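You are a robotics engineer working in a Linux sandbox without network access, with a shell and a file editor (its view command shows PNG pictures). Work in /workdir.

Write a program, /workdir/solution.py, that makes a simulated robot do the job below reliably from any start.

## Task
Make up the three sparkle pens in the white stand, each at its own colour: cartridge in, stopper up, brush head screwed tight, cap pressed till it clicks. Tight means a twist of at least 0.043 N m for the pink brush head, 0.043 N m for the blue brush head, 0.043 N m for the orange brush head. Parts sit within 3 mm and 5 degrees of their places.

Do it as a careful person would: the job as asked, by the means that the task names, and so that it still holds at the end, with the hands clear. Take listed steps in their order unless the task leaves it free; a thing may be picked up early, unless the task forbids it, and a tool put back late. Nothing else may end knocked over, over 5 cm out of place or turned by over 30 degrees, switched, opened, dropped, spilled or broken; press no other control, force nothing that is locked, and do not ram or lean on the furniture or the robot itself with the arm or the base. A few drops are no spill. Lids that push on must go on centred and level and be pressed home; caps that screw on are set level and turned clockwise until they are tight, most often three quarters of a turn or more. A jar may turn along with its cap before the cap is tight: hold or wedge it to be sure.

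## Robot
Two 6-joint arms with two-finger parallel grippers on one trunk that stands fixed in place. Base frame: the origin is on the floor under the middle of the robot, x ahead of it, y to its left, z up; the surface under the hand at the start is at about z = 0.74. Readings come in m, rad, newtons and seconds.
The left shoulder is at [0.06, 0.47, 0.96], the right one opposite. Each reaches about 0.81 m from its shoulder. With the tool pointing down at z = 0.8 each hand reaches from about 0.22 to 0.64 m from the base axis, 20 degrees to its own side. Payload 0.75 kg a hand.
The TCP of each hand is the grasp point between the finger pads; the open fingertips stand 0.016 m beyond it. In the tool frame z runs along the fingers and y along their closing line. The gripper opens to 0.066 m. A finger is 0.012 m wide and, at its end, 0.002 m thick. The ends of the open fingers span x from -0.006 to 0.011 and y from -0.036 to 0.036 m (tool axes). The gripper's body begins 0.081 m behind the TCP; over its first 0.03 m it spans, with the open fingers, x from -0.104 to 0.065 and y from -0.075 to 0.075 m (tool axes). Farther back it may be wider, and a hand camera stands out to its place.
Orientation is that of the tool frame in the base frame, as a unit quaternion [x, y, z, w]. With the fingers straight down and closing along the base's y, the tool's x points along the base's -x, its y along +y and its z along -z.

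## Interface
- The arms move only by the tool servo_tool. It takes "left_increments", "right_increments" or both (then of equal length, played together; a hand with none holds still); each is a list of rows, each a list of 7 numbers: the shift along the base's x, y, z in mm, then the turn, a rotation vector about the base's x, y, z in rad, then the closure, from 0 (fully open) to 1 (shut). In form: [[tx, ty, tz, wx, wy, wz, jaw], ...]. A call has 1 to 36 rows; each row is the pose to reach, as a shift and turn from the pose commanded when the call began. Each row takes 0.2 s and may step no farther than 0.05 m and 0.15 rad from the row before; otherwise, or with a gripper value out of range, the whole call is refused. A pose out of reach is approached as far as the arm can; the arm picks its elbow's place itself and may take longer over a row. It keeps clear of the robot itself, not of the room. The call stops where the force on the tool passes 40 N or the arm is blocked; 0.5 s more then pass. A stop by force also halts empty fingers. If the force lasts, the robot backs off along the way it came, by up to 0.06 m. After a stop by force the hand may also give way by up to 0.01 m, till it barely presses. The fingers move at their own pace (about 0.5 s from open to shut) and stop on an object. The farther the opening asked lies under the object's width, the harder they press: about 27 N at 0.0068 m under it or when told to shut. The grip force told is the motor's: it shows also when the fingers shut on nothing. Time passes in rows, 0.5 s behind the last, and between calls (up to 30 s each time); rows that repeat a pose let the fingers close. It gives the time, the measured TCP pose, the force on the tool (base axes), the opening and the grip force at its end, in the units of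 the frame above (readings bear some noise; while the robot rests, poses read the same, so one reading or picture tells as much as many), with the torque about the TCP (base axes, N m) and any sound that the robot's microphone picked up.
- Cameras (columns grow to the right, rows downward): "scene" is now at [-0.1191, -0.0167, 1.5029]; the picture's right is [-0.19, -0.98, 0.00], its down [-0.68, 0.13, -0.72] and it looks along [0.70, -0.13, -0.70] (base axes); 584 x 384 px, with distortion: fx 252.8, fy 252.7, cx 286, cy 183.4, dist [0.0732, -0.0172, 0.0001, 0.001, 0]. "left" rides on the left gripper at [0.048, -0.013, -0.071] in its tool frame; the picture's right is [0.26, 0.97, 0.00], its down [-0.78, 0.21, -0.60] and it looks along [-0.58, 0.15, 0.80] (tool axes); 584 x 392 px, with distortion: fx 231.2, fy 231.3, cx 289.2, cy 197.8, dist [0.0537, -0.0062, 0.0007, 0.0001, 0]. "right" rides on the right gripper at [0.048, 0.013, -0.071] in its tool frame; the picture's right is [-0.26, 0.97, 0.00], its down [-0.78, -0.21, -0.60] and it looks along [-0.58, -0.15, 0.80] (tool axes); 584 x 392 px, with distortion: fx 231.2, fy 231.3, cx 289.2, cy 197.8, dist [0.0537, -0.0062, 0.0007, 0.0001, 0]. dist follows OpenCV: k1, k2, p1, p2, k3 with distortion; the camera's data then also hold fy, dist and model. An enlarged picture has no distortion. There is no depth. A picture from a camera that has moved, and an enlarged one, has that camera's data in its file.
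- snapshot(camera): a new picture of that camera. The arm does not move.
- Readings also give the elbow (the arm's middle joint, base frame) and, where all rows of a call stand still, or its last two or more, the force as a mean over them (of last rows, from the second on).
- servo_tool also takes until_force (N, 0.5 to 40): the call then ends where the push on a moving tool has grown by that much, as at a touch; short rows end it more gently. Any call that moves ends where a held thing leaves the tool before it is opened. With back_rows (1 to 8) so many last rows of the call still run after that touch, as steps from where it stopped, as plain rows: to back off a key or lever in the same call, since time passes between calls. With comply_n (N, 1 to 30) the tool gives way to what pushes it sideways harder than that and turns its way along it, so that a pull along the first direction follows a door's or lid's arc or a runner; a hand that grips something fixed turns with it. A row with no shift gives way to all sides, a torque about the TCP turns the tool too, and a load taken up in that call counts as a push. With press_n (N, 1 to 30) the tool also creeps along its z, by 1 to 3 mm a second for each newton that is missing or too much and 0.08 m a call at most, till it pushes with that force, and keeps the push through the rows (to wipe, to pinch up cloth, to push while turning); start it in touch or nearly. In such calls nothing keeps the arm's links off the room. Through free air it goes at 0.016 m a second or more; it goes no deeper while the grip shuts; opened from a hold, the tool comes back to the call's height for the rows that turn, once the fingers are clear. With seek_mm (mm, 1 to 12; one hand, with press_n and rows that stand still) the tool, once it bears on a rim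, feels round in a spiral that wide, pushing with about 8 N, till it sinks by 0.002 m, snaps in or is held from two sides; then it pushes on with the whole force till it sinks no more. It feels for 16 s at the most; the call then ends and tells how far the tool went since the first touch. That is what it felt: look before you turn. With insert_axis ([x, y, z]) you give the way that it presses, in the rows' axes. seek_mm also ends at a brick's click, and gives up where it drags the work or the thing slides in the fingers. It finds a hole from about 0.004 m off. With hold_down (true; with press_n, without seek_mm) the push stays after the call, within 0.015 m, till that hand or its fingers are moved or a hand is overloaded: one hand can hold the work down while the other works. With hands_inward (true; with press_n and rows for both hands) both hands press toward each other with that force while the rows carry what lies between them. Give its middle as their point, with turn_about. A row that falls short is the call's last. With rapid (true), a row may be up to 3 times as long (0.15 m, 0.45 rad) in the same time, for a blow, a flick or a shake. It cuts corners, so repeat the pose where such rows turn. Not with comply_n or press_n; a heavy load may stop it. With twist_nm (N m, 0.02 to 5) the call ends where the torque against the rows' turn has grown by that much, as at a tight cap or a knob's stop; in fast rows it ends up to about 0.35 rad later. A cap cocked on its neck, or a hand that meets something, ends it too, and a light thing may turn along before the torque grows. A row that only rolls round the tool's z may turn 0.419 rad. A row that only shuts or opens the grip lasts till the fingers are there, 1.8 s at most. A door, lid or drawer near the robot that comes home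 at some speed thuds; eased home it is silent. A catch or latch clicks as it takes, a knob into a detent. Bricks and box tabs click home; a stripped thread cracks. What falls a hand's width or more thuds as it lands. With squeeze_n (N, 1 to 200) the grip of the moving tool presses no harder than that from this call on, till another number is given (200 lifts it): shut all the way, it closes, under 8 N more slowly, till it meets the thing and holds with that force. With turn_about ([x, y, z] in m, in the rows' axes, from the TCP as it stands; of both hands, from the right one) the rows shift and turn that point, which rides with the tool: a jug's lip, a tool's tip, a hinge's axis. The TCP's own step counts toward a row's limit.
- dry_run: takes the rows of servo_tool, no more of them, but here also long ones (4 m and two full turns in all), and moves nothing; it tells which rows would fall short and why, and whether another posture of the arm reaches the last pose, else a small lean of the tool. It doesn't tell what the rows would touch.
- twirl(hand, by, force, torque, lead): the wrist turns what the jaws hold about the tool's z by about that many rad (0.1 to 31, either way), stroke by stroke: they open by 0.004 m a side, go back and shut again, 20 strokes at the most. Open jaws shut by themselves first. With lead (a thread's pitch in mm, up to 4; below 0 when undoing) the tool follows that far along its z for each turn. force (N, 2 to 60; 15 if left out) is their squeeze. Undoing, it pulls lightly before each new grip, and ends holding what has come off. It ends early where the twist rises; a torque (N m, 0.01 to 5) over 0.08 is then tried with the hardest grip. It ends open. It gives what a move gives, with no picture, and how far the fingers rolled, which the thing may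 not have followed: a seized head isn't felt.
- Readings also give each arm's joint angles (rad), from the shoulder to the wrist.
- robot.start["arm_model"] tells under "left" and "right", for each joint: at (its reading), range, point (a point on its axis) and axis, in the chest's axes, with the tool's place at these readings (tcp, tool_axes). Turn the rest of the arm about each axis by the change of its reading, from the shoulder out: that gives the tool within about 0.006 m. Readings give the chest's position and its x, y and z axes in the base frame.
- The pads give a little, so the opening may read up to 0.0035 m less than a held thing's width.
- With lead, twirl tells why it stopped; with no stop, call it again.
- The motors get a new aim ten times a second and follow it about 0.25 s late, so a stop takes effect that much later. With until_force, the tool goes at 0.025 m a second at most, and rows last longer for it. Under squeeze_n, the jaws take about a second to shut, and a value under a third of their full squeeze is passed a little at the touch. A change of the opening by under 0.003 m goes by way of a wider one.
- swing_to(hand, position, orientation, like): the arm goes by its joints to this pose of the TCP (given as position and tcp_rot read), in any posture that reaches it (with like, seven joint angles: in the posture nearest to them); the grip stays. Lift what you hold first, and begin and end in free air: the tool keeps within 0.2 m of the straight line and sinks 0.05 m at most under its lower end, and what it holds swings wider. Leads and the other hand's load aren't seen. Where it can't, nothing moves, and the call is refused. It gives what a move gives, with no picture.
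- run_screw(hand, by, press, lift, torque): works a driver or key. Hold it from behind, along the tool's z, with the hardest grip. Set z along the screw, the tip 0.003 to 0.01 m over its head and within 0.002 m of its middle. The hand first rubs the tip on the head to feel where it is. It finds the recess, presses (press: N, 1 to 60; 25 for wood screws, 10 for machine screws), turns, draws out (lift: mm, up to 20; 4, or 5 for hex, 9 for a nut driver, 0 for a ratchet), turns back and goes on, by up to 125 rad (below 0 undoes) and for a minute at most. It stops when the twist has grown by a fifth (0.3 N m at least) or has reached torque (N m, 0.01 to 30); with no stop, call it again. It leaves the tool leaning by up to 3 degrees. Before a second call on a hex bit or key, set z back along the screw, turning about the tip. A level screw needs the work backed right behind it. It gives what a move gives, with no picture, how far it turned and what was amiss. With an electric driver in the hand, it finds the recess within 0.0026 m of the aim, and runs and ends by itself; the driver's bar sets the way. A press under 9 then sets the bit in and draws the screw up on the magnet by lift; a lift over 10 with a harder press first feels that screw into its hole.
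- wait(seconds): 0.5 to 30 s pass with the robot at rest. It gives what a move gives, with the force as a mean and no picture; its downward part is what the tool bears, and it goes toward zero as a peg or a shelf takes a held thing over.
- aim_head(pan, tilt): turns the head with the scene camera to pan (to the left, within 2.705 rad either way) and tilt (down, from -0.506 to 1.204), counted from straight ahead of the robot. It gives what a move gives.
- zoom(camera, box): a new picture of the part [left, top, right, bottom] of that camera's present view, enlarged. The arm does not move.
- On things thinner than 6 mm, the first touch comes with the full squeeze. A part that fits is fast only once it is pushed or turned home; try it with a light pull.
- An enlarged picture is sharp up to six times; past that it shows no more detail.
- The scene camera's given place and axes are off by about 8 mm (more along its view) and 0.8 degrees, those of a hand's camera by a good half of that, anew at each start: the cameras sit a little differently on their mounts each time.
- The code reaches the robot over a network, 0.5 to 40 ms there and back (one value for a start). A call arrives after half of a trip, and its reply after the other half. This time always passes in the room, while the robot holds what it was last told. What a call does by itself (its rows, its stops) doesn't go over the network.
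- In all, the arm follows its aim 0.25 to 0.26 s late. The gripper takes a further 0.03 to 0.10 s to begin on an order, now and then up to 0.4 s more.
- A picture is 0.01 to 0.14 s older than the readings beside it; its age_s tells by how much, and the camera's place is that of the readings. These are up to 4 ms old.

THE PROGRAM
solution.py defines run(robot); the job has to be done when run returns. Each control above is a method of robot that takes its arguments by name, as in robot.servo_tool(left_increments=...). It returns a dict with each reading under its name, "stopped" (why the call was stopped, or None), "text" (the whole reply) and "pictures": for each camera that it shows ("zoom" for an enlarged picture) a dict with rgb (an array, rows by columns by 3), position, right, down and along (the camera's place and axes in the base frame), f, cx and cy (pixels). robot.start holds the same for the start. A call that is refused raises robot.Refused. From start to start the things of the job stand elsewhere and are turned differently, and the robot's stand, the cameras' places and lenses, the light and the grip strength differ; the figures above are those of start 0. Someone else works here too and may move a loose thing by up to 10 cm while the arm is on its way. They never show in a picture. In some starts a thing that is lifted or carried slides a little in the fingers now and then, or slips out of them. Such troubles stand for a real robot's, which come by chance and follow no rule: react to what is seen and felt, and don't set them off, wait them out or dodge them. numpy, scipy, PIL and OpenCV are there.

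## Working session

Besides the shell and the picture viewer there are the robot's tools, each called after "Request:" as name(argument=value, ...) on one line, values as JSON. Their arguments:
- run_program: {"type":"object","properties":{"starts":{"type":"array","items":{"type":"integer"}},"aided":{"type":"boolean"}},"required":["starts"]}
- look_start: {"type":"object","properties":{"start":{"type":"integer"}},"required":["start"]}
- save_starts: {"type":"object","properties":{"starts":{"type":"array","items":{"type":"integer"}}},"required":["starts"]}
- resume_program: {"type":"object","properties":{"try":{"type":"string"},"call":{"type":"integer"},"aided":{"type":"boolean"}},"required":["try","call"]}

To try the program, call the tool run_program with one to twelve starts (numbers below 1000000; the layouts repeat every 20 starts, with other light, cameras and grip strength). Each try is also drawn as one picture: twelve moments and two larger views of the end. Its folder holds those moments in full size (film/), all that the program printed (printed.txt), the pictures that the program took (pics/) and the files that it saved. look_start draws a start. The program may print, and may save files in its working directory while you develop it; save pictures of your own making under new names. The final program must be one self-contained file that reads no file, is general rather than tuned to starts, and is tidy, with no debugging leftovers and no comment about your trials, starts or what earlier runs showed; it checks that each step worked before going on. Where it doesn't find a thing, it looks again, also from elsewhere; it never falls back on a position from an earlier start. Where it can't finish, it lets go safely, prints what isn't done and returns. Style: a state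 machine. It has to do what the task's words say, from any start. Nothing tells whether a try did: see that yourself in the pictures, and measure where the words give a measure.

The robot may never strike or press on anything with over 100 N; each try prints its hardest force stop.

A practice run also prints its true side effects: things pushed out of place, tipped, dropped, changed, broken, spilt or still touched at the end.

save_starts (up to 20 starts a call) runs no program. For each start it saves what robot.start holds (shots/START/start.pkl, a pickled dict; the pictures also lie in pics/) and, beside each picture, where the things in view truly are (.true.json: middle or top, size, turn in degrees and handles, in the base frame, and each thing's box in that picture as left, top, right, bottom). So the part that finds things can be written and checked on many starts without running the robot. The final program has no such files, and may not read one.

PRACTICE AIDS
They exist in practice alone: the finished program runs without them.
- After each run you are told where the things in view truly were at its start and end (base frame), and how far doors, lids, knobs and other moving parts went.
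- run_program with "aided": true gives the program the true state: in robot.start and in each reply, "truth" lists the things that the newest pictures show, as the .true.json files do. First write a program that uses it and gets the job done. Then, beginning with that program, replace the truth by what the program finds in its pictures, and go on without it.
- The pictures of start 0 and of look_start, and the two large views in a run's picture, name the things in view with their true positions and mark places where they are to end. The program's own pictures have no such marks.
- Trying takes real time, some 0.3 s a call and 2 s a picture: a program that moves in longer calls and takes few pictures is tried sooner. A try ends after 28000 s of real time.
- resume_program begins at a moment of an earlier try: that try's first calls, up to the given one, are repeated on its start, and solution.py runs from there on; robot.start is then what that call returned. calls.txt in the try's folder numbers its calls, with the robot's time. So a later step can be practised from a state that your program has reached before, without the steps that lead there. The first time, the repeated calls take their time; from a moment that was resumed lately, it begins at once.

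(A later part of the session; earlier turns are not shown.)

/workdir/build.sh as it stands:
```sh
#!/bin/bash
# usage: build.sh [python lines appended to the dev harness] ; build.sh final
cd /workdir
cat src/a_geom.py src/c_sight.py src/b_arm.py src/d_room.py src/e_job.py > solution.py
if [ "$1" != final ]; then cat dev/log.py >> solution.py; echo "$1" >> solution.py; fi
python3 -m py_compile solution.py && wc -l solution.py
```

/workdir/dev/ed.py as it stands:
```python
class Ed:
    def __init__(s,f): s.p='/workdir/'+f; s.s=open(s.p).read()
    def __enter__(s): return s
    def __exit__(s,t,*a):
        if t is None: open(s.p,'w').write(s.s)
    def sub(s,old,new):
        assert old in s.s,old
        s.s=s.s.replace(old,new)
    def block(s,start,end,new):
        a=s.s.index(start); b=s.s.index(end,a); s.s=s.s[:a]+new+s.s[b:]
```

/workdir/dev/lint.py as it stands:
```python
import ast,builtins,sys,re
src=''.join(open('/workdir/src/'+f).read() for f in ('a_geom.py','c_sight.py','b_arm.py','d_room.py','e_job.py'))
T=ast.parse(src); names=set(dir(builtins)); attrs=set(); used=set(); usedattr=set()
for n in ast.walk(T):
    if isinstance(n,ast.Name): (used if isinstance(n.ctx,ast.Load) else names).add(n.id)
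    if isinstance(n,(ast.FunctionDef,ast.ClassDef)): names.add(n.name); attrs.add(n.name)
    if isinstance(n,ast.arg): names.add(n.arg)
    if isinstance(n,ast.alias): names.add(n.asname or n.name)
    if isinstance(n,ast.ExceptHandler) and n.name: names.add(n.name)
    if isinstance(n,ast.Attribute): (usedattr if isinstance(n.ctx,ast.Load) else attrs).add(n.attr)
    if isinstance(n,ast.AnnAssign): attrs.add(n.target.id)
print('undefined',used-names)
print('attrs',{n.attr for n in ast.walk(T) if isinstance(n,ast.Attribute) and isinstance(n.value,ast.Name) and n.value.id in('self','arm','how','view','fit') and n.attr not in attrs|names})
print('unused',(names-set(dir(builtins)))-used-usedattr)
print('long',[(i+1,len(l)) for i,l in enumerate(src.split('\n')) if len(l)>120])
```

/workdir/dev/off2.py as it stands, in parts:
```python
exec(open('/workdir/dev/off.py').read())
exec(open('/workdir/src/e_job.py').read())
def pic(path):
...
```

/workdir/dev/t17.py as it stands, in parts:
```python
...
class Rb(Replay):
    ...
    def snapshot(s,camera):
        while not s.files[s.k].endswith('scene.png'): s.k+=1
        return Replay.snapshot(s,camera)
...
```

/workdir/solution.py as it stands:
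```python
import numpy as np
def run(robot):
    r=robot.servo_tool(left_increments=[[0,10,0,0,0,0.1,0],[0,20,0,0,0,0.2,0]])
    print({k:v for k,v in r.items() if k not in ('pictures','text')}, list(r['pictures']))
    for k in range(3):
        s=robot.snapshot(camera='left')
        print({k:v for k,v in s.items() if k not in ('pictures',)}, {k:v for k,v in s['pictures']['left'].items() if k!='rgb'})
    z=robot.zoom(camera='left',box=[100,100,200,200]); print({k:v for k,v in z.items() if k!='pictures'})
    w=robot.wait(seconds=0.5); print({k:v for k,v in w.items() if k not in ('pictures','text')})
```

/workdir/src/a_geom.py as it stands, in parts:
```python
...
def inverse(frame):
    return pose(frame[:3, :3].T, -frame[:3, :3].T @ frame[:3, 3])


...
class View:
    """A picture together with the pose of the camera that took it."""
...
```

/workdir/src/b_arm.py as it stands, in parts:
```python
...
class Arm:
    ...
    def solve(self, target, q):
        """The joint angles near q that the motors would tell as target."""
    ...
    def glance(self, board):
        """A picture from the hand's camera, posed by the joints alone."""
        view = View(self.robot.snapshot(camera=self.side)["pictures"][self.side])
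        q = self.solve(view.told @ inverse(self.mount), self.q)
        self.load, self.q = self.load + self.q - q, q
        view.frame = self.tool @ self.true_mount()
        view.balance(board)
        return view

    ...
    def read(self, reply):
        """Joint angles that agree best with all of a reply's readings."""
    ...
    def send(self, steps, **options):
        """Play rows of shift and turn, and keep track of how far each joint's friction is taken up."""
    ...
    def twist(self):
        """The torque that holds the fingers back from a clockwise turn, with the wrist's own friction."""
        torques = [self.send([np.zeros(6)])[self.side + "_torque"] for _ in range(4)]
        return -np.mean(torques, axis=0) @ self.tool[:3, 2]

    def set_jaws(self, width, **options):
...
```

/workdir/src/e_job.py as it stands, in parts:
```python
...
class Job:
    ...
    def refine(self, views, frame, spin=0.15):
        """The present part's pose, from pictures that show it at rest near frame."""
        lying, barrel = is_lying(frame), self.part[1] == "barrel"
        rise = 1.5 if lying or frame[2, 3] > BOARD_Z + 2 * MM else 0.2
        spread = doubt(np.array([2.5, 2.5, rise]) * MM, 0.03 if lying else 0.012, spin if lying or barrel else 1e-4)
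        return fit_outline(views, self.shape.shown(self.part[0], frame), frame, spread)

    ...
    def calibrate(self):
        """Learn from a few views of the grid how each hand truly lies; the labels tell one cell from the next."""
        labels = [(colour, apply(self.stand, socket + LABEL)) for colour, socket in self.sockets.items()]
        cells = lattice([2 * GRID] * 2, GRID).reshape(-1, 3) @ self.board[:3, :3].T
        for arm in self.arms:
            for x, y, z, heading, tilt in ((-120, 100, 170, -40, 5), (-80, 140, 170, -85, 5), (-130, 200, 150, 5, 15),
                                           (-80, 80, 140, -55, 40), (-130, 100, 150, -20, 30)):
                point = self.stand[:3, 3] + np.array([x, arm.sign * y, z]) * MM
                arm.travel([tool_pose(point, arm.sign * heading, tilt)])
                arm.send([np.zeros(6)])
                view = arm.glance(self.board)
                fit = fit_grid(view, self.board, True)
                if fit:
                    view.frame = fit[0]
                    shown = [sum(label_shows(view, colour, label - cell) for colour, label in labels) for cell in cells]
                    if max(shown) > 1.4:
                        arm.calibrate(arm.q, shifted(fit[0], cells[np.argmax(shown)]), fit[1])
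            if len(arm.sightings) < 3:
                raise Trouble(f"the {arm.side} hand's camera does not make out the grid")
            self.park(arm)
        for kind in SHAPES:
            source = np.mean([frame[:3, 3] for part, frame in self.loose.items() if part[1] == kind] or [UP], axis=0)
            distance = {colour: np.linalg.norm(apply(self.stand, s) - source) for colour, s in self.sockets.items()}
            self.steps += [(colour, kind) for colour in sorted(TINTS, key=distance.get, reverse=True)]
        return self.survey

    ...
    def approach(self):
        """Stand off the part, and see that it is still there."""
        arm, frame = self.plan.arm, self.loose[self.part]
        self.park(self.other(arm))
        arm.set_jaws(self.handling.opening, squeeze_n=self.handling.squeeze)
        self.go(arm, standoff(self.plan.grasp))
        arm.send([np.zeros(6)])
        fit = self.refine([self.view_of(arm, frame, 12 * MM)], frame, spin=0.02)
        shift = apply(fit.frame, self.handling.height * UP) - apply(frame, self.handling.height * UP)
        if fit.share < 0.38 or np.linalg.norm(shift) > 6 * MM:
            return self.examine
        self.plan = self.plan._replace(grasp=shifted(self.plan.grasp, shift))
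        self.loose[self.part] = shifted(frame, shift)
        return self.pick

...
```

```bash
cd /workdir && python3 - <<'EOF'
exec(open('dev/ed.py').read())
with Ed('src/b_arm.py') as e:
    e.sub('''        view = View(self.robot.snapshot(camera=self.side)["pictures"][self.side])
        q = self.solve(view.told @ inverse(self.mount), self.q)
        self.load, self.q = self.load + self.q - q, q
''','''        self.send([np.zeros(6)])
        view = View(self.robot.snapshot(camera=self.side)["pictures"][self.side])
''')
with Ed('src/e_job.py') as e:
    e.sub('''                arm.send([np.zeros(6)])
                view = arm.glance''','''                view = arm.glance''')
    e.sub('''        arm.send([np.zeros(6)])
        fit = self.refine(''','''        fit = self.refine(''')
EOF
python3 dev/lint.py; cat src/c_sight.py
```

```text
undefined set()
attrs set()
unused {'__init__', '_'}
long [(424, 121), (461, 122), (1065, 122), (1255, 121), (1366, 121), (1438, 125)]

# ---------------------------------------------------------------- the parts and how to see them

RACK_HEIGHT = 20 * MM
WORK_AREA = -BOARD_HALF - [0.04, 0.11], BOARD_HALF + [0.06, 0.05]      # the board and the free table round it


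class Shape:
    """A part as a stack of convex pieces on its z axis, each (paint, sides, [(height, radius), ...]) in mm."""

    def __init__(self, *pieces):
        self.pieces = []
        for paint, sides, rings in pieces:
            angles = np.arange(sides) * 2 * np.pi / sides
            points = [(r * np.cos(a), r * np.sin(a), z) for z, r in rings for a in angles]
            self.pieces.append((paint, np.array(points) * MM))
        heights, radii = np.array([ring for _, _, rings in pieces for ring in rings]).T * MM
        self.length, self.radius = heights.max(), radii.max()
        self.long = self.length > 3 * RACK_HEIGHT
        self.middle = self.pieces[0][1][:, 2].max() / 2 * UP
        steps = np.linspace(2 * MM, self.length - 2 * MM, int(self.length / (7 * MM)) + 2)
        self.spine = np.c_[steps[:, None] * UP, np.interp(steps, heights, radii)]

    def painted(self, colour, sunk=0.0):
        """The pieces in that colour, but for what is sunk in a hole."""
        return [(paint or colour, np.maximum(points, [-1, -1, sunk])) for paint, points in self.pieces]

    def shown(self, colour, frame):
        """The pieces of the loose part that can be seen: a long part stands in a rack."""
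        return self.painted(colour, RACK_HEIGHT * (self.long and not is_lying(frame)))

    def balls(self, frame):
        return np.c_[apply(frame, self.spine[:, :3]), self.spine[:, 3]]


SHAPES = {
    "barrel": Shape((None, 6, [(0, 8.6), (15, 9.8), (82, 9.8)]), ("black", 16, [(82, 6.2), (90, 6.2)])),
    "cartridge": Shape((None, 16, [(0, 3.8), (72, 3.8)]), ("white", 16, [(72, 3.8), (82, 3.8)])),
    "head": Shape((None, 24, [(0, 9.25), (20, 9.1)]), ("black", 16, [(20, 5.15), (28, 5.15), (33, 3.2)]),
                  ("white", 12, [(33, 3), (38, 2.5), (48, 0.3)])),
    "cap": Shape((None, 24, [(0, 8.4), (34.5, 8), (36, 6.8)])),
}
STAND_Z = BOARD_Z + 30 * MM
STAND_HALF = np.array([26, 78]) * MM
SOCKETS = np.array([[0, 50, 0], [0, 0, 0], [0, -50, 0]]) * MM      # in the stand's frame, on its top
SOCKET = Shape(("dim", 6, [(0, 10.05)])).pieces[0][1]
LABEL = np.array([[(-20 + d, y, 0), (-26, y, -9 + d)] for d in (-4, 0, 4) for y in range(-8, 9, 4)]) * MM   # top, front


def outlines(view, pieces, frame):
    """Each piece's paint, and the corners of its outline in space and in the picture; the farthest piece first."""
    result = []
    for paint, points in pieces:
        points = apply(frame, points)
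        pixels = view.project(points)
        corners = cv2.convexHull(pixels.astype(np.float32), returnPoints=False)[:, 0]
        result.append((np.linalg.norm(points.mean(0) - view.eye), paint, points[corners], pixels[corners]))
    return [piece[1:] for piece in sorted(result, key=lambda piece: -piece[0])]


def edge_evidence(view, pieces, frame, offsets, width):
    """Spots on the outlines that the camera sees, with their normals, how well an edge shows at each offset from
    them, and whether the right paint lies within. The parts are glossy, so any step in colour counts a little."""
    drawn, result = outlines(view, pieces, frame), []
    apart = offsets[:, None] - offsets
    inner = np.exp(-np.abs(apart) / width) * (apart < 0) + 1e-6 * np.eye(len(offsets))
    inner, outer = inner / inner.sum(0), inner.T / inner.T.sum(0)
    beyond = np.exp(-((apart - 4 * width) / (1.5 * width)) ** 2) * (offsets[1] - offsets[0]) / (2.7 * width)
    for k, (paint, corners, _) in enumerate(drawn):
        if paint == "black":
            continue
        sides = np.roll(corners, -1, 0) - corners
        lengths = np.linalg.norm(np.cross(sides, unit(corners - view.eye)), axis=1)
        ends = np.cumsum(lengths)
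        along = np.arange(0.4 * MM, ends[-1], 0.8 * MM)
        index = np.searchsorted(ends, along)
        spots = corners[index] + sides[index] * (1 - (ends[index] - along) / lengths[index])[:, None]
        normals = unit(np.cross(sides[index], spots - view.eye))
        across = view.project(spots[:, None] + offsets[:, None] * normals[:, None])
        profile = gaussian_filter1d(sample(view.paint(paint), across), 1.5, axis=0, mode="wrap")
        light = gaussian_filter1d(sample(view.paint("light"), across), 2.5, axis=0, mode="wrap")
        within = profile @ inner
        strength = np.maximum(within - profile @ outer, 0) * ramp(within, 0.39, 0.51)
        step = np.linalg.norm(light.transpose(0, 2, 1) @ (inner - outer), axis=1)
        strength = np.tanh(4 * strength) / 6 + np.tanh(3 * step) / 6
        strength = np.maximum(strength - 0.5 * strength @ beyond, 0)
        pixels, deep = view.project(spots), view.project(spots - 2 * MM * normals)
        seen = view.inside(pixels, 6)
        if offsets[-1] < 4 * MM and paint != "dim":
            seen &= sample(view.paint("black"), deep) < 0.7
        for _, _, cover in drawn[k + 1:]:
            way, to = np.roll(cover, -1, 0) - cover, pixels[:, None] - cover
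            seen &= (way[:, 0] * to[..., 1] < way[:, 1] * to[..., 0]).any(1)
        result.append((spots[seen], normals[seen], strength[seen], sample(view.paint(paint), deep)[seen] > 0.5))
    return result


def doubt(slack, lean, spin=1e-4):
    """How far a pose may be off: along the base's axes, about the level ones and about the plumb one."""
    return np.diag(np.r_[np.ones(3) * slack, lean, lean, spin])


class Fit(NamedTuple):
    frame: np.ndarray
    share: float            # of the outline in view that lies on an edge
    support: float          # the length of that much outline


def fit_outline(views, pieces, frame, spread, pivot=None):
    """The pose near frame that lays the pieces' outlines on the pictures' edges.

    The columns of spread are the shifts and turns about pivot, a point of the part, by which the pose may be off.
    """
    pivot = pieces[0][1].mean(0) if pivot is None else pivot
    grain = max(np.linalg.norm(frame[:3, 3] - view.eye) / view.f for view in views)
    dice, start, best, scope = np.random.default_rng(0), frame, np.zeros(spread.shape[1]), 1.0
    centre = apply(frame, pivot)
    arms = apply(frame, np.concatenate([points for _, points in pieces])) - centre
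    sway = np.linalg.norm(spread[:3].T + np.cross(spread[3:].T, arms[:, None]), axis=2).max()
    for stage, reach in enumerate([2.5 * sway + 2 * MM, 0.6 * sway + 2 * MM, 2 * MM, 2 * MM, 2 * MM]):
        offsets, width = np.linspace(-1, 1, 81) * max(reach, 5 * grain), max(reach / 12, 0.4 * MM, grain)
        found = [part for view in views for part in edge_evidence(view, pieces, frame, offsets, width)]
        spots, normals, strength, painted = map(np.concatenate, zip(*found))
        if len(spots) < 20:
            return Fit(frame, 0.0, 0.0)
        slope = np.c_[normals, np.cross(spots - centre, normals)] @ spread
        step = np.zeros_like(best)
        if stage < 2:
            votes, cloud = 4 * strength[::2], scope * np.eye(len(best))
            for _ in range(5):
                trials = step + dice.normal(size=(1200, len(best))) @ cloud
                index = np.clip(40.5 + trials @ slope[::2].T / (offsets[1] - offsets[0]), 0, 80).astype(int)
                merit = votes[np.arange(len(votes)), index].sum(1) - 0.5 * ((best + trials) ** 2).sum(1)
                elite = trials[np.argsort(-merit)[:25]]
                step = elite[:5].mean(0)
                cloud = (elite - step)[:len(best) * 3] / np.sqrt(len(best) * 3)
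                cloud = np.linalg.cholesky(cloud.T @ cloud + 1e-4 * np.eye(len(best))).T
            scope = 0.3
        else:
            peak = (strength * np.exp(-0.5 * (offsets * stage / offsets[-1]) ** 2)).argmax(1)
            height = strength[np.arange(len(peak)), peak]
            crest = np.maximum(strength - 0.7 * height[:, None], 0) * (np.abs(offsets - offsets[peak, None]) < 2 * width)
            error, scale = crest @ offsets / (crest.sum(1) + 1e-9), max(0.5 * MM, 0.8 * grain)
            for _ in range(4):
                fits = ramp(height, 0.04, 0.14) / (1 + ((error - slope @ step) / scale) ** 2) ** 2
                weighted = slope.T * fits / (2 * scale) ** 2
                step = np.linalg.solve(weighted @ slope + np.eye(len(best)), weighted @ error - best)
        best = best + step
        change = spread @ best
        centre = apply(start, pivot) + change[:3]
        frame = turned_about(shifted(start, change[:3]), change[3:], centre)
    fits *= ramp(painted.mean(), 0.15, 0.45)
    return Fit(frame, fits.mean(), fits.sum() * 0.8 * MM)


def find_rectangle(view, image, centre, half, pitch, headings):
    """The level frame near centre of the rectangle within which the image stands out most, and by how much."""
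    points, band, best = lattice(half + 0.24, pitch), 4 * pitch, (-np.inf, None)
    within = (np.abs(points) < 0.24 - band).all(-1)
    for heading in headings:
        world = apply(upright(centre, heading), points)
        flat = sample(image, view.project(world))
        sizes = [2 * np.round((half[::-1] + grown) / pitch - 0.5).astype(int) + 1 for grown in (-band, 0, band)]
        inner, whole, outer = [cv2.boxFilter(flat, -1, tuple(map(int, size)), normalize=False) for size in sizes]
        areas = np.diff([size.prod() for size in sizes])
        score = within * ((whole - inner) / areas[0] - (outer - whole) / areas[1])
        if score.max() > best[0]:
            best = score.max(), upright(world.reshape(-1, 3)[score.argmax()], heading)
    return best[1], best[0]


def label_shows(view, colour, label):
    """How much of a label shows that colour, on its top or its front: glare may bleach either."""
    return (view.at(colour, label) > 0.6).mean(0).max()


def label_colours(view, stand):
    """For each socket, how much its label shows of each colour."""
    return np.array([[label_shows(view, colour, apply(stand, socket + LABEL)) for colour in TINTS] for socket in SOCKETS])


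def floor_under(board, points):
    on_board = (np.abs(apply(inverse(board), points)[..., :2]) < BOARD_HALF).all(-1)
    return np.where(on_board, BOARD_Z, TABLE_Z)


def is_lying(frame):
    return frame[2, 2] < 0.7


def resting(view, board, shape, pixel, heading=None):
    """The part at rest with its middle at that pixel: upright, or lying with its top toward heading."""
    rise = shape.middle[2] + shape.long * RACK_HEIGHT / 2 if heading is None else shape.radius
    floor = floor_under(board, view.on_level(pixel, BOARD_Z + rise)[0])
    middle = view.on_level(pixel, floor + rise)[0]
    if heading is None:
        return upright(middle - UP * rise)
    rotation = turn(UP * np.radians(heading)) @ turn([0, np.pi / 2, 0])
    return pose(rotation, middle - rotation @ shape.middle)


def fill(image, outline, value):
    cv2.fillConvexPoly(image, np.round(outline * 8).astype(np.int32), value, shift=3)


def match_part(view, evidence, pieces, frame, search):
    """Slide a part's sketch over the picture: the pixels it explains at best, their share of it, and its shift."""
    drawn = outlines(view, pieces, frame)
    corners = np.concatenate([outline for _, _, outline in drawn])
    low, high = np.floor(corners.min(0)).astype(int), np.ceil(corners.max(0)).astype(int) + 1
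    canvas = np.zeros((high - low)[::-1], np.uint8)
    for k, (_, _, outline) in enumerate(drawn):
        fill(canvas, outline - low, k + 1)
    window = np.stack(np.meshgrid(*[np.arange(a - search, b + search) for a, b in zip(low, high)]), -1)
    shown = view.inside(window, 0)
    gain = sum(cv2.matchTemplate(sample(evidence[paint], window) * shown, np.float32(canvas == k + 1), cv2.TM_CCORR)
               for k, (paint, _, _) in enumerate(drawn))
    row, column = np.unravel_index(gain.argmax(), gain.shape)
    return gain.max(), gain.max() / max(1, np.count_nonzero(canvas)), np.array([column, row]) - search


def find_parts(view, board, colour, kinds, known, centre, reach):
    """The poses, by kind, of this colour's loose parts that the picture shows standing or lying near centre.

    known lists the point clouds of other things of that colour.
    """
    grain = np.linalg.norm(centre - view.eye) / view.f
    size = 2 * int(1.3 * MM / grain) + 1
    tint = cv2.morphologyEx(ramp(view.paint(colour), 0.44, 0.58), cv2.MORPH_CLOSE, np.ones((size, size)))
    for points in known:
        fill(tint, cv2.convexHull(view.project(points).astype(np.float32))[:, 0], 0.2)
    white = cv2.morphologyEx(view.paint("white"), cv2.MORPH_TOPHAT, np.ones((int(14 * MM / grain),) * 2))
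    evidence = {colour: 1.7 * tint - 0.7, "white": 2 * white - 0.6, "black": view.paint("black") - 0.3}
    blobs = cv2.connectedComponents(np.uint8(tint > 0.5))[1]
    guesses = []
    for blob in np.nonzero(np.bincount(blobs.ravel()) * grain ** 2 > 40 * MM ** 2)[0][1:]:
        pixels = np.argwhere(blobs == blob)[:, ::-1].astype(float)
        spots = view.on_level(pixels, BOARD_Z + 8 * MM)
        place = apply(inverse(board), spots.mean(0))[:2]
        astray = (place < WORK_AREA[0]).any() or (place > WORK_AREA[1]).any()
        if astray or np.linalg.norm(spots.mean(0) - centre) > reach or np.ptp(pixels, axis=0).max() * grain > 0.2:
            continue
        main = heading_of(np.linalg.eigh(np.cov(spots.T))[1][:, -1])
        for kind in kinds:
            shape = SHAPES[kind]
            search = int(max(shape.length / 4 / grain, np.ptp(pixels, axis=0).max() / 3))
            for heading in [None, *(main + np.arange(0, 360, 180 if shape.long else 30))]:
                frame = resting(view, board, shape, pixels.mean(0), heading)
                gain, share, shift = match_part(view, evidence, shape.shown(colour, frame), frame, search)
                frame = resting(view, board, shape, pixels.mean(0) + shift, heading)
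                guesses.append((gain * (1.12 if heading is None else 1), share, kind, frame))
    found = {}
    for _, _, kind, frame in sorted((g for g in guesses if g[1] > 0.25), key=lambda guess: -guess[0]):
        pieces = SHAPES[kind].shown(colour, frame)
        if kind not in found and match_part(view, evidence, pieces, frame, 1)[1] > 0.25:
            found[kind] = frame
            for _, _, outline in outlines(view, pieces, frame):
                fill(evidence[colour], outline, -0.7)
    return found


def end_is_closed(views, centre, axis):
    """Whether two pictures show one flat pattern across a glittery tube's end, and not its inside."""
    across = unit(np.cross(axis, UP))
    frame = pose(np.c_[across, np.cross(axis, across), axis], centre)
    first, second = [sample(view.rgb.mean(2).astype(np.float32), view.project(apply(frame, lattice([h, h], 0.2 * MM))))
                     for view, h in zip(views, (4.4 * MM, 5.6 * MM))]
    first, second = [image - cv2.GaussianBlur(image, (0, 0), 6) for image in (first, second)]
    return cv2.matchTemplate(second, first, cv2.TM_CCOEFF_NORMED).max() > 0.55


def panorama(robot, wide, board):
    """One sharp picture of the board and its margin, pieced together from enlarged ones."""
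    limit = np.array(wide.rgb.shape[1::-1])
    corners = wide.project(apply(board, lattice(BOARD_HALF + 0.11, 25 * MM))).reshape(-1, 2)
    low, high = np.maximum(corners.min(0), 0), np.minimum(corners.max(0), limit)
    times, tile = 5.3, limit / 5.3
    cx, cy = (wide.matrix[:2, 2] - low) * times
    right, down, along, position = wide.told[:3].T
    whole = View(dict(rgb=np.zeros((*((high - low) * times).astype(int)[::-1], 3), np.uint8), position=position,
                      right=right, down=down, along=along, f=wide.f * times, cx=cx, cy=cy))
    counts = np.ceil((high - low - 6) / (tile - 6)).astype(int)
    for left, top in product(*[np.linspace(a, b, n) for a, b, n in zip(low, high - tile, counts)]):
        part = wide.enlarged(robot, "scene", (left, top, left + tile[0], top + tile[1]))
        warp = whole.matrix @ whole.told[:3, :3].T @ part.told[:3, :3] @ np.linalg.inv(part.matrix)
        cv2.warpPerspective(part.rgb, warp, whole.rgb.shape[1::-1], whole.rgb, borderMode=cv2.BORDER_TRANSPARENT)
    return whole


def find_fixtures(view, board):
    """Balls (x, y, z, radius) that stand for the racks and pegs on the board, its rim, and the leaflet behind it."""
    pitch = 3 * MM
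    points = apply(board, lattice(BOARD_HALF - [22 * MM, 16 * MM], pitch))
    balls = []
    for paint, height, least, most in (("wood", 7 * MM, 30, 260), ("pale", RACK_HEIGHT, 1200, 12000)):
        raised = cv2.morphologyEx(np.uint8(view.at(paint, points + UP * height) > 0.5), cv2.MORPH_OPEN, np.ones((2, 2)))
        blobs = cv2.connectedComponents(raised)[1]
        area = np.bincount(blobs.ravel())[blobs] * (pitch / MM) ** 2
        chosen = (blobs > 0) & (area > least) & (area < most)
        if height == RACK_HEIGHT:
            chosen = cv2.morphologyEx(np.uint8(chosen), cv2.MORPH_CLOSE, np.ones((9, 9))) > 0
            chosen[1::2] = chosen[:, 1::2] = False
        balls.append(points[chosen] + UP * (height - 2 * MM))
    face = apply(board, lattice(BOARD_HALF - 2 * MM, 6 * MM)) - UP * 2 * MM
    balls += [face[0], face[-1], face[:, 0], face[:, -1]]
    behind = apply(board, lattice([0.07, 0.42], pitch) + [BOARD_HALF[0] + 0.07, 0, TABLE_Z - BOARD_Z])
    paper = cv2.morphologyEx(np.uint8(view.at("white", behind) > 0.5), cv2.MORPH_OPEN, np.ones((3, 9)))
    columns = np.nonzero(paper.any(0))[0][::5]
    foot = behind[paper.argmax(0)[columns], columns] - board[:3, 0] * 5 * MM
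    balls += [foot + rise * (UP + 0.3 * board[:3, 0]) for rise in np.arange(0, 0.28, 0.015)]
    balls = np.concatenate(balls)
    return np.c_[balls, np.full(len(balls), 2 * MM)]
```

```bash
cd /workdir && cat src/d_room.py; cat dev/lint.py
```

```text
# ---------------------------------------------------------------- keeping clear

DECK_EDGE, DECK_Z = 0.195, 0.84        # the robot's own deck
# The hand as another hand must see it: balls in the tool's frame.
HAND_BALLS = np.array([(5, 0, -5, 42), (5, 0, -45, 58), (5, 48, -85, 48), (5, -48, -85, 48), (-65, 0, -105, 52),
                       (35, 0, -90, 45), (0, 0, -150, 55), (0, 0, -200, 55)]) * MM


@lru_cache(maxsize=None)
def hand_blocks(opening):
    """Half the hand (y > 0) at that opening in mm, as convex blocks: their corners and their faces."""
    finger = [(x, opening / 2 + y, z) for z, xs, ys in ((17, (-1, 10.5), (0, 2)), (-40, (-24, 38), (0, 17.5)),
                                                        (-60, (-24, 38), (0, 22))) for x in xs for y in ys]
    boxes = [((-25, 37), (-1, 75), (-110, -58)), ((0, 65), (-1, 30), (-111, -70)),
             ((-104, 0), (-1, 35), (-135, -81)), ((-45, 45), (-1, 45), (-230, -110))]
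    blocks = [np.array(corners, float) * MM for corners in [finger] + [list(product(*box)) for box in boxes]]
    corners = np.concatenate(blocks)
    return np.r_[corners, corners * [1, -1, 1]], [np.unique(ConvexHull(b).equations.round(6), axis=0) for b in blocks]


class Carried(NamedTuple):
    shape: Shape
    held: np.ndarray            # the part's pose in the tool's frame


class Surroundings:
    """What one hand has to keep clear of: the floor and a cloud of balls."""

    def __init__(self, board, balls):
        self.board, self.balls = board, balls

    def above_floor(self, points):
        return points[:, 2] - np.where(points[:, 0] < DECK_EDGE, DECK_Z, floor_under(self.board, points))

    def clearance(self, tool, opening, carried=None):
        corners, blocks = hand_blocks(round(opening / MM))
        least = (self.above_floor(apply(tool, corners)) + 10 * MM * (corners[:, 2] > 0)).min()
        balls = self.balls[np.linalg.norm(self.balls[:, :3] - tool[:3, 3] + 0.08 * tool[:3, 2], axis=1) < 0.23]
        local = (balls[:, :3] - tool[:3, 3]) @ tool[:3, :3]
        local[:, 1] = np.abs(local[:, 1])
        for faces in blocks:
            least = ((local @ faces[:, :3].T + faces[:, 3]).max(1) - balls[:, 3]).min(initial=least)
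        if carried:
            part = carried.shape.balls(tool @ carried.held)
            least = min(least, (self.above_floor(part[:, :3]) - part[:, 3]).min())
            least = (cdist(part[:, :3], balls[:, :3]) - part[:, 3:] - balls[:, 3]).min(initial=least)
        return least

    def merit(self, arm, tools, opening, enough=14 * MM):
        """How well the arm takes all these poses: clear of things, not stretched, its wrist little twisted."""
        postures = [arm.posture(tool) for tool in tools]
        if any(q is None for q in postures):
            return -np.inf
        clear = min(self.clearance(tool, opening) for tool in tools)
        if clear < enough / 10:
            return -np.inf
        strain = max(5 * ramp(q[2], 1.0, 0.5) ** 2 + 4 * ramp(q[4], 0.6, 0.3) + abs(q[3]) + 0.5 * abs(q[5])
                     for q in postures)
        return 15 * np.sqrt(min(clear / enough, 1)) - strain

    def in_sight(self, eye, point):
        line = point + np.linspace(25 * MM / np.linalg.norm(eye - point), 0.8, 20)[:, None] * (eye - point)
        return (cdist(line, self.balls[:, :3]) - self.balls[:, 3]).min() > 8 * MM

    def route(self, arm, target):
        """Poses that lead the hand and what it carries to the target, as low as is safe."""
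        opening = max(arm.width, (1 - arm.jaw) * OPENING)

        def clearance(tools):
            return min(self.clearance(tool, opening, arm.carried) for tool in tools)

        def raised(tool, lift):
            inward = unit((arm.points[1] - tool[:3, 3]) * [1, 1, 0])
            plumb = arm.posture(shifted(tool, lift * UP))
            return arm.posture(shifted(tool, lift * (UP + 0.6 * inward))) if plumb is None else plumb

        needed, best = min(25 * MM, clearance([arm.tool, target]) - 1 * MM), (2 * MM, None)
        for up, down in sorted(product((0, 0.04, 0.08, 0.13, 0.19), repeat=2), key=sum):
            stops = [arm.q, raised(arm.tool, up) if up else arm.q, raised(target, down), arm.posture(target)]
            if any(q is None for q in stops):
                continue
            tools = [arm.true_tool(q) for a, b in zip(stops, stops[1:])
                     for q in np.linspace(a, b, int(np.ceil(np.abs(b - a).max() / 0.06)) + 1)[1:]] + [target]
            clear = clearance(tools)
            if clear >= needed:
                return tools
            best = max(best, (clear, tools), key=lambda option: option[0])
        if best[1] is None:
            raise Trouble(f"the {arm.side} hand has no clear way")
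        return best[1]


def camera_on(arm, point, heading, elevation, distance):
    """The tool's pose that has its camera see the point clear of the fingers, looking toward heading."""
    way = tool_pose(point, heading, 90 - elevation)[:3, 2]
    return tool_pose(point - distance * way, heading, 72 - elevation, arm.mount[:3, 3])


def best_of(options):
    """The (merit, ...) with the highest merit; None where none is feasible."""
    best = max(options, key=lambda option: option[0], default=(-np.inf,))
    return best if np.isfinite(best[0]) else None
import ast,builtins,sys,re
src=''.join(open('/workdir/src/'+f).read() for f in ('a_geom.py','c_sight.py','b_arm.py','d_room.py','e_job.py'))
T=ast.parse(src); names=set(dir(builtins)); attrs=set(); used=set(); usedattr=set()
for n in ast.walk(T):
    if isinstance(n,ast.Name): (used if isinstance(n.ctx,ast.Load) else names).add(n.id)
    if isinstance(n,(ast.FunctionDef,ast.ClassDef)): names.add(n.name); attrs.add(n.name)
    if isinstance(n,ast.arg): names.add(n.arg)
    if isinstance(n,ast.alias): names.add(n.asname or n.name)
    if isinstance(n,ast.ExceptHandler) and n.name: names.add(n.name)
    if isinstance(n,ast.Attribute): (usedattr if isinstance(n.ctx,ast.Load) else attrs).add(n.attr)
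    if isinstance(n,ast.AnnAssign): attrs.add(n.target.id)
print('undefined',used-names)
print('attrs',{n.attr for n in ast.walk(T) if isinstance(n,ast.Attribute) and isinstance(n.value,ast.Name) and n.value.id in('self','arm','how','view','fit') and n.attr not in attrs|names})
print('unused',(names-set(dir(builtins)))-used-usedattr)
print('long',[(i+1,len(l)) for i,l in enumerate(src.split('\n')) if len(l)>120])
```

```bash
cd /workdir && ./build.sh ''
```

```text
1722 solution.py
```

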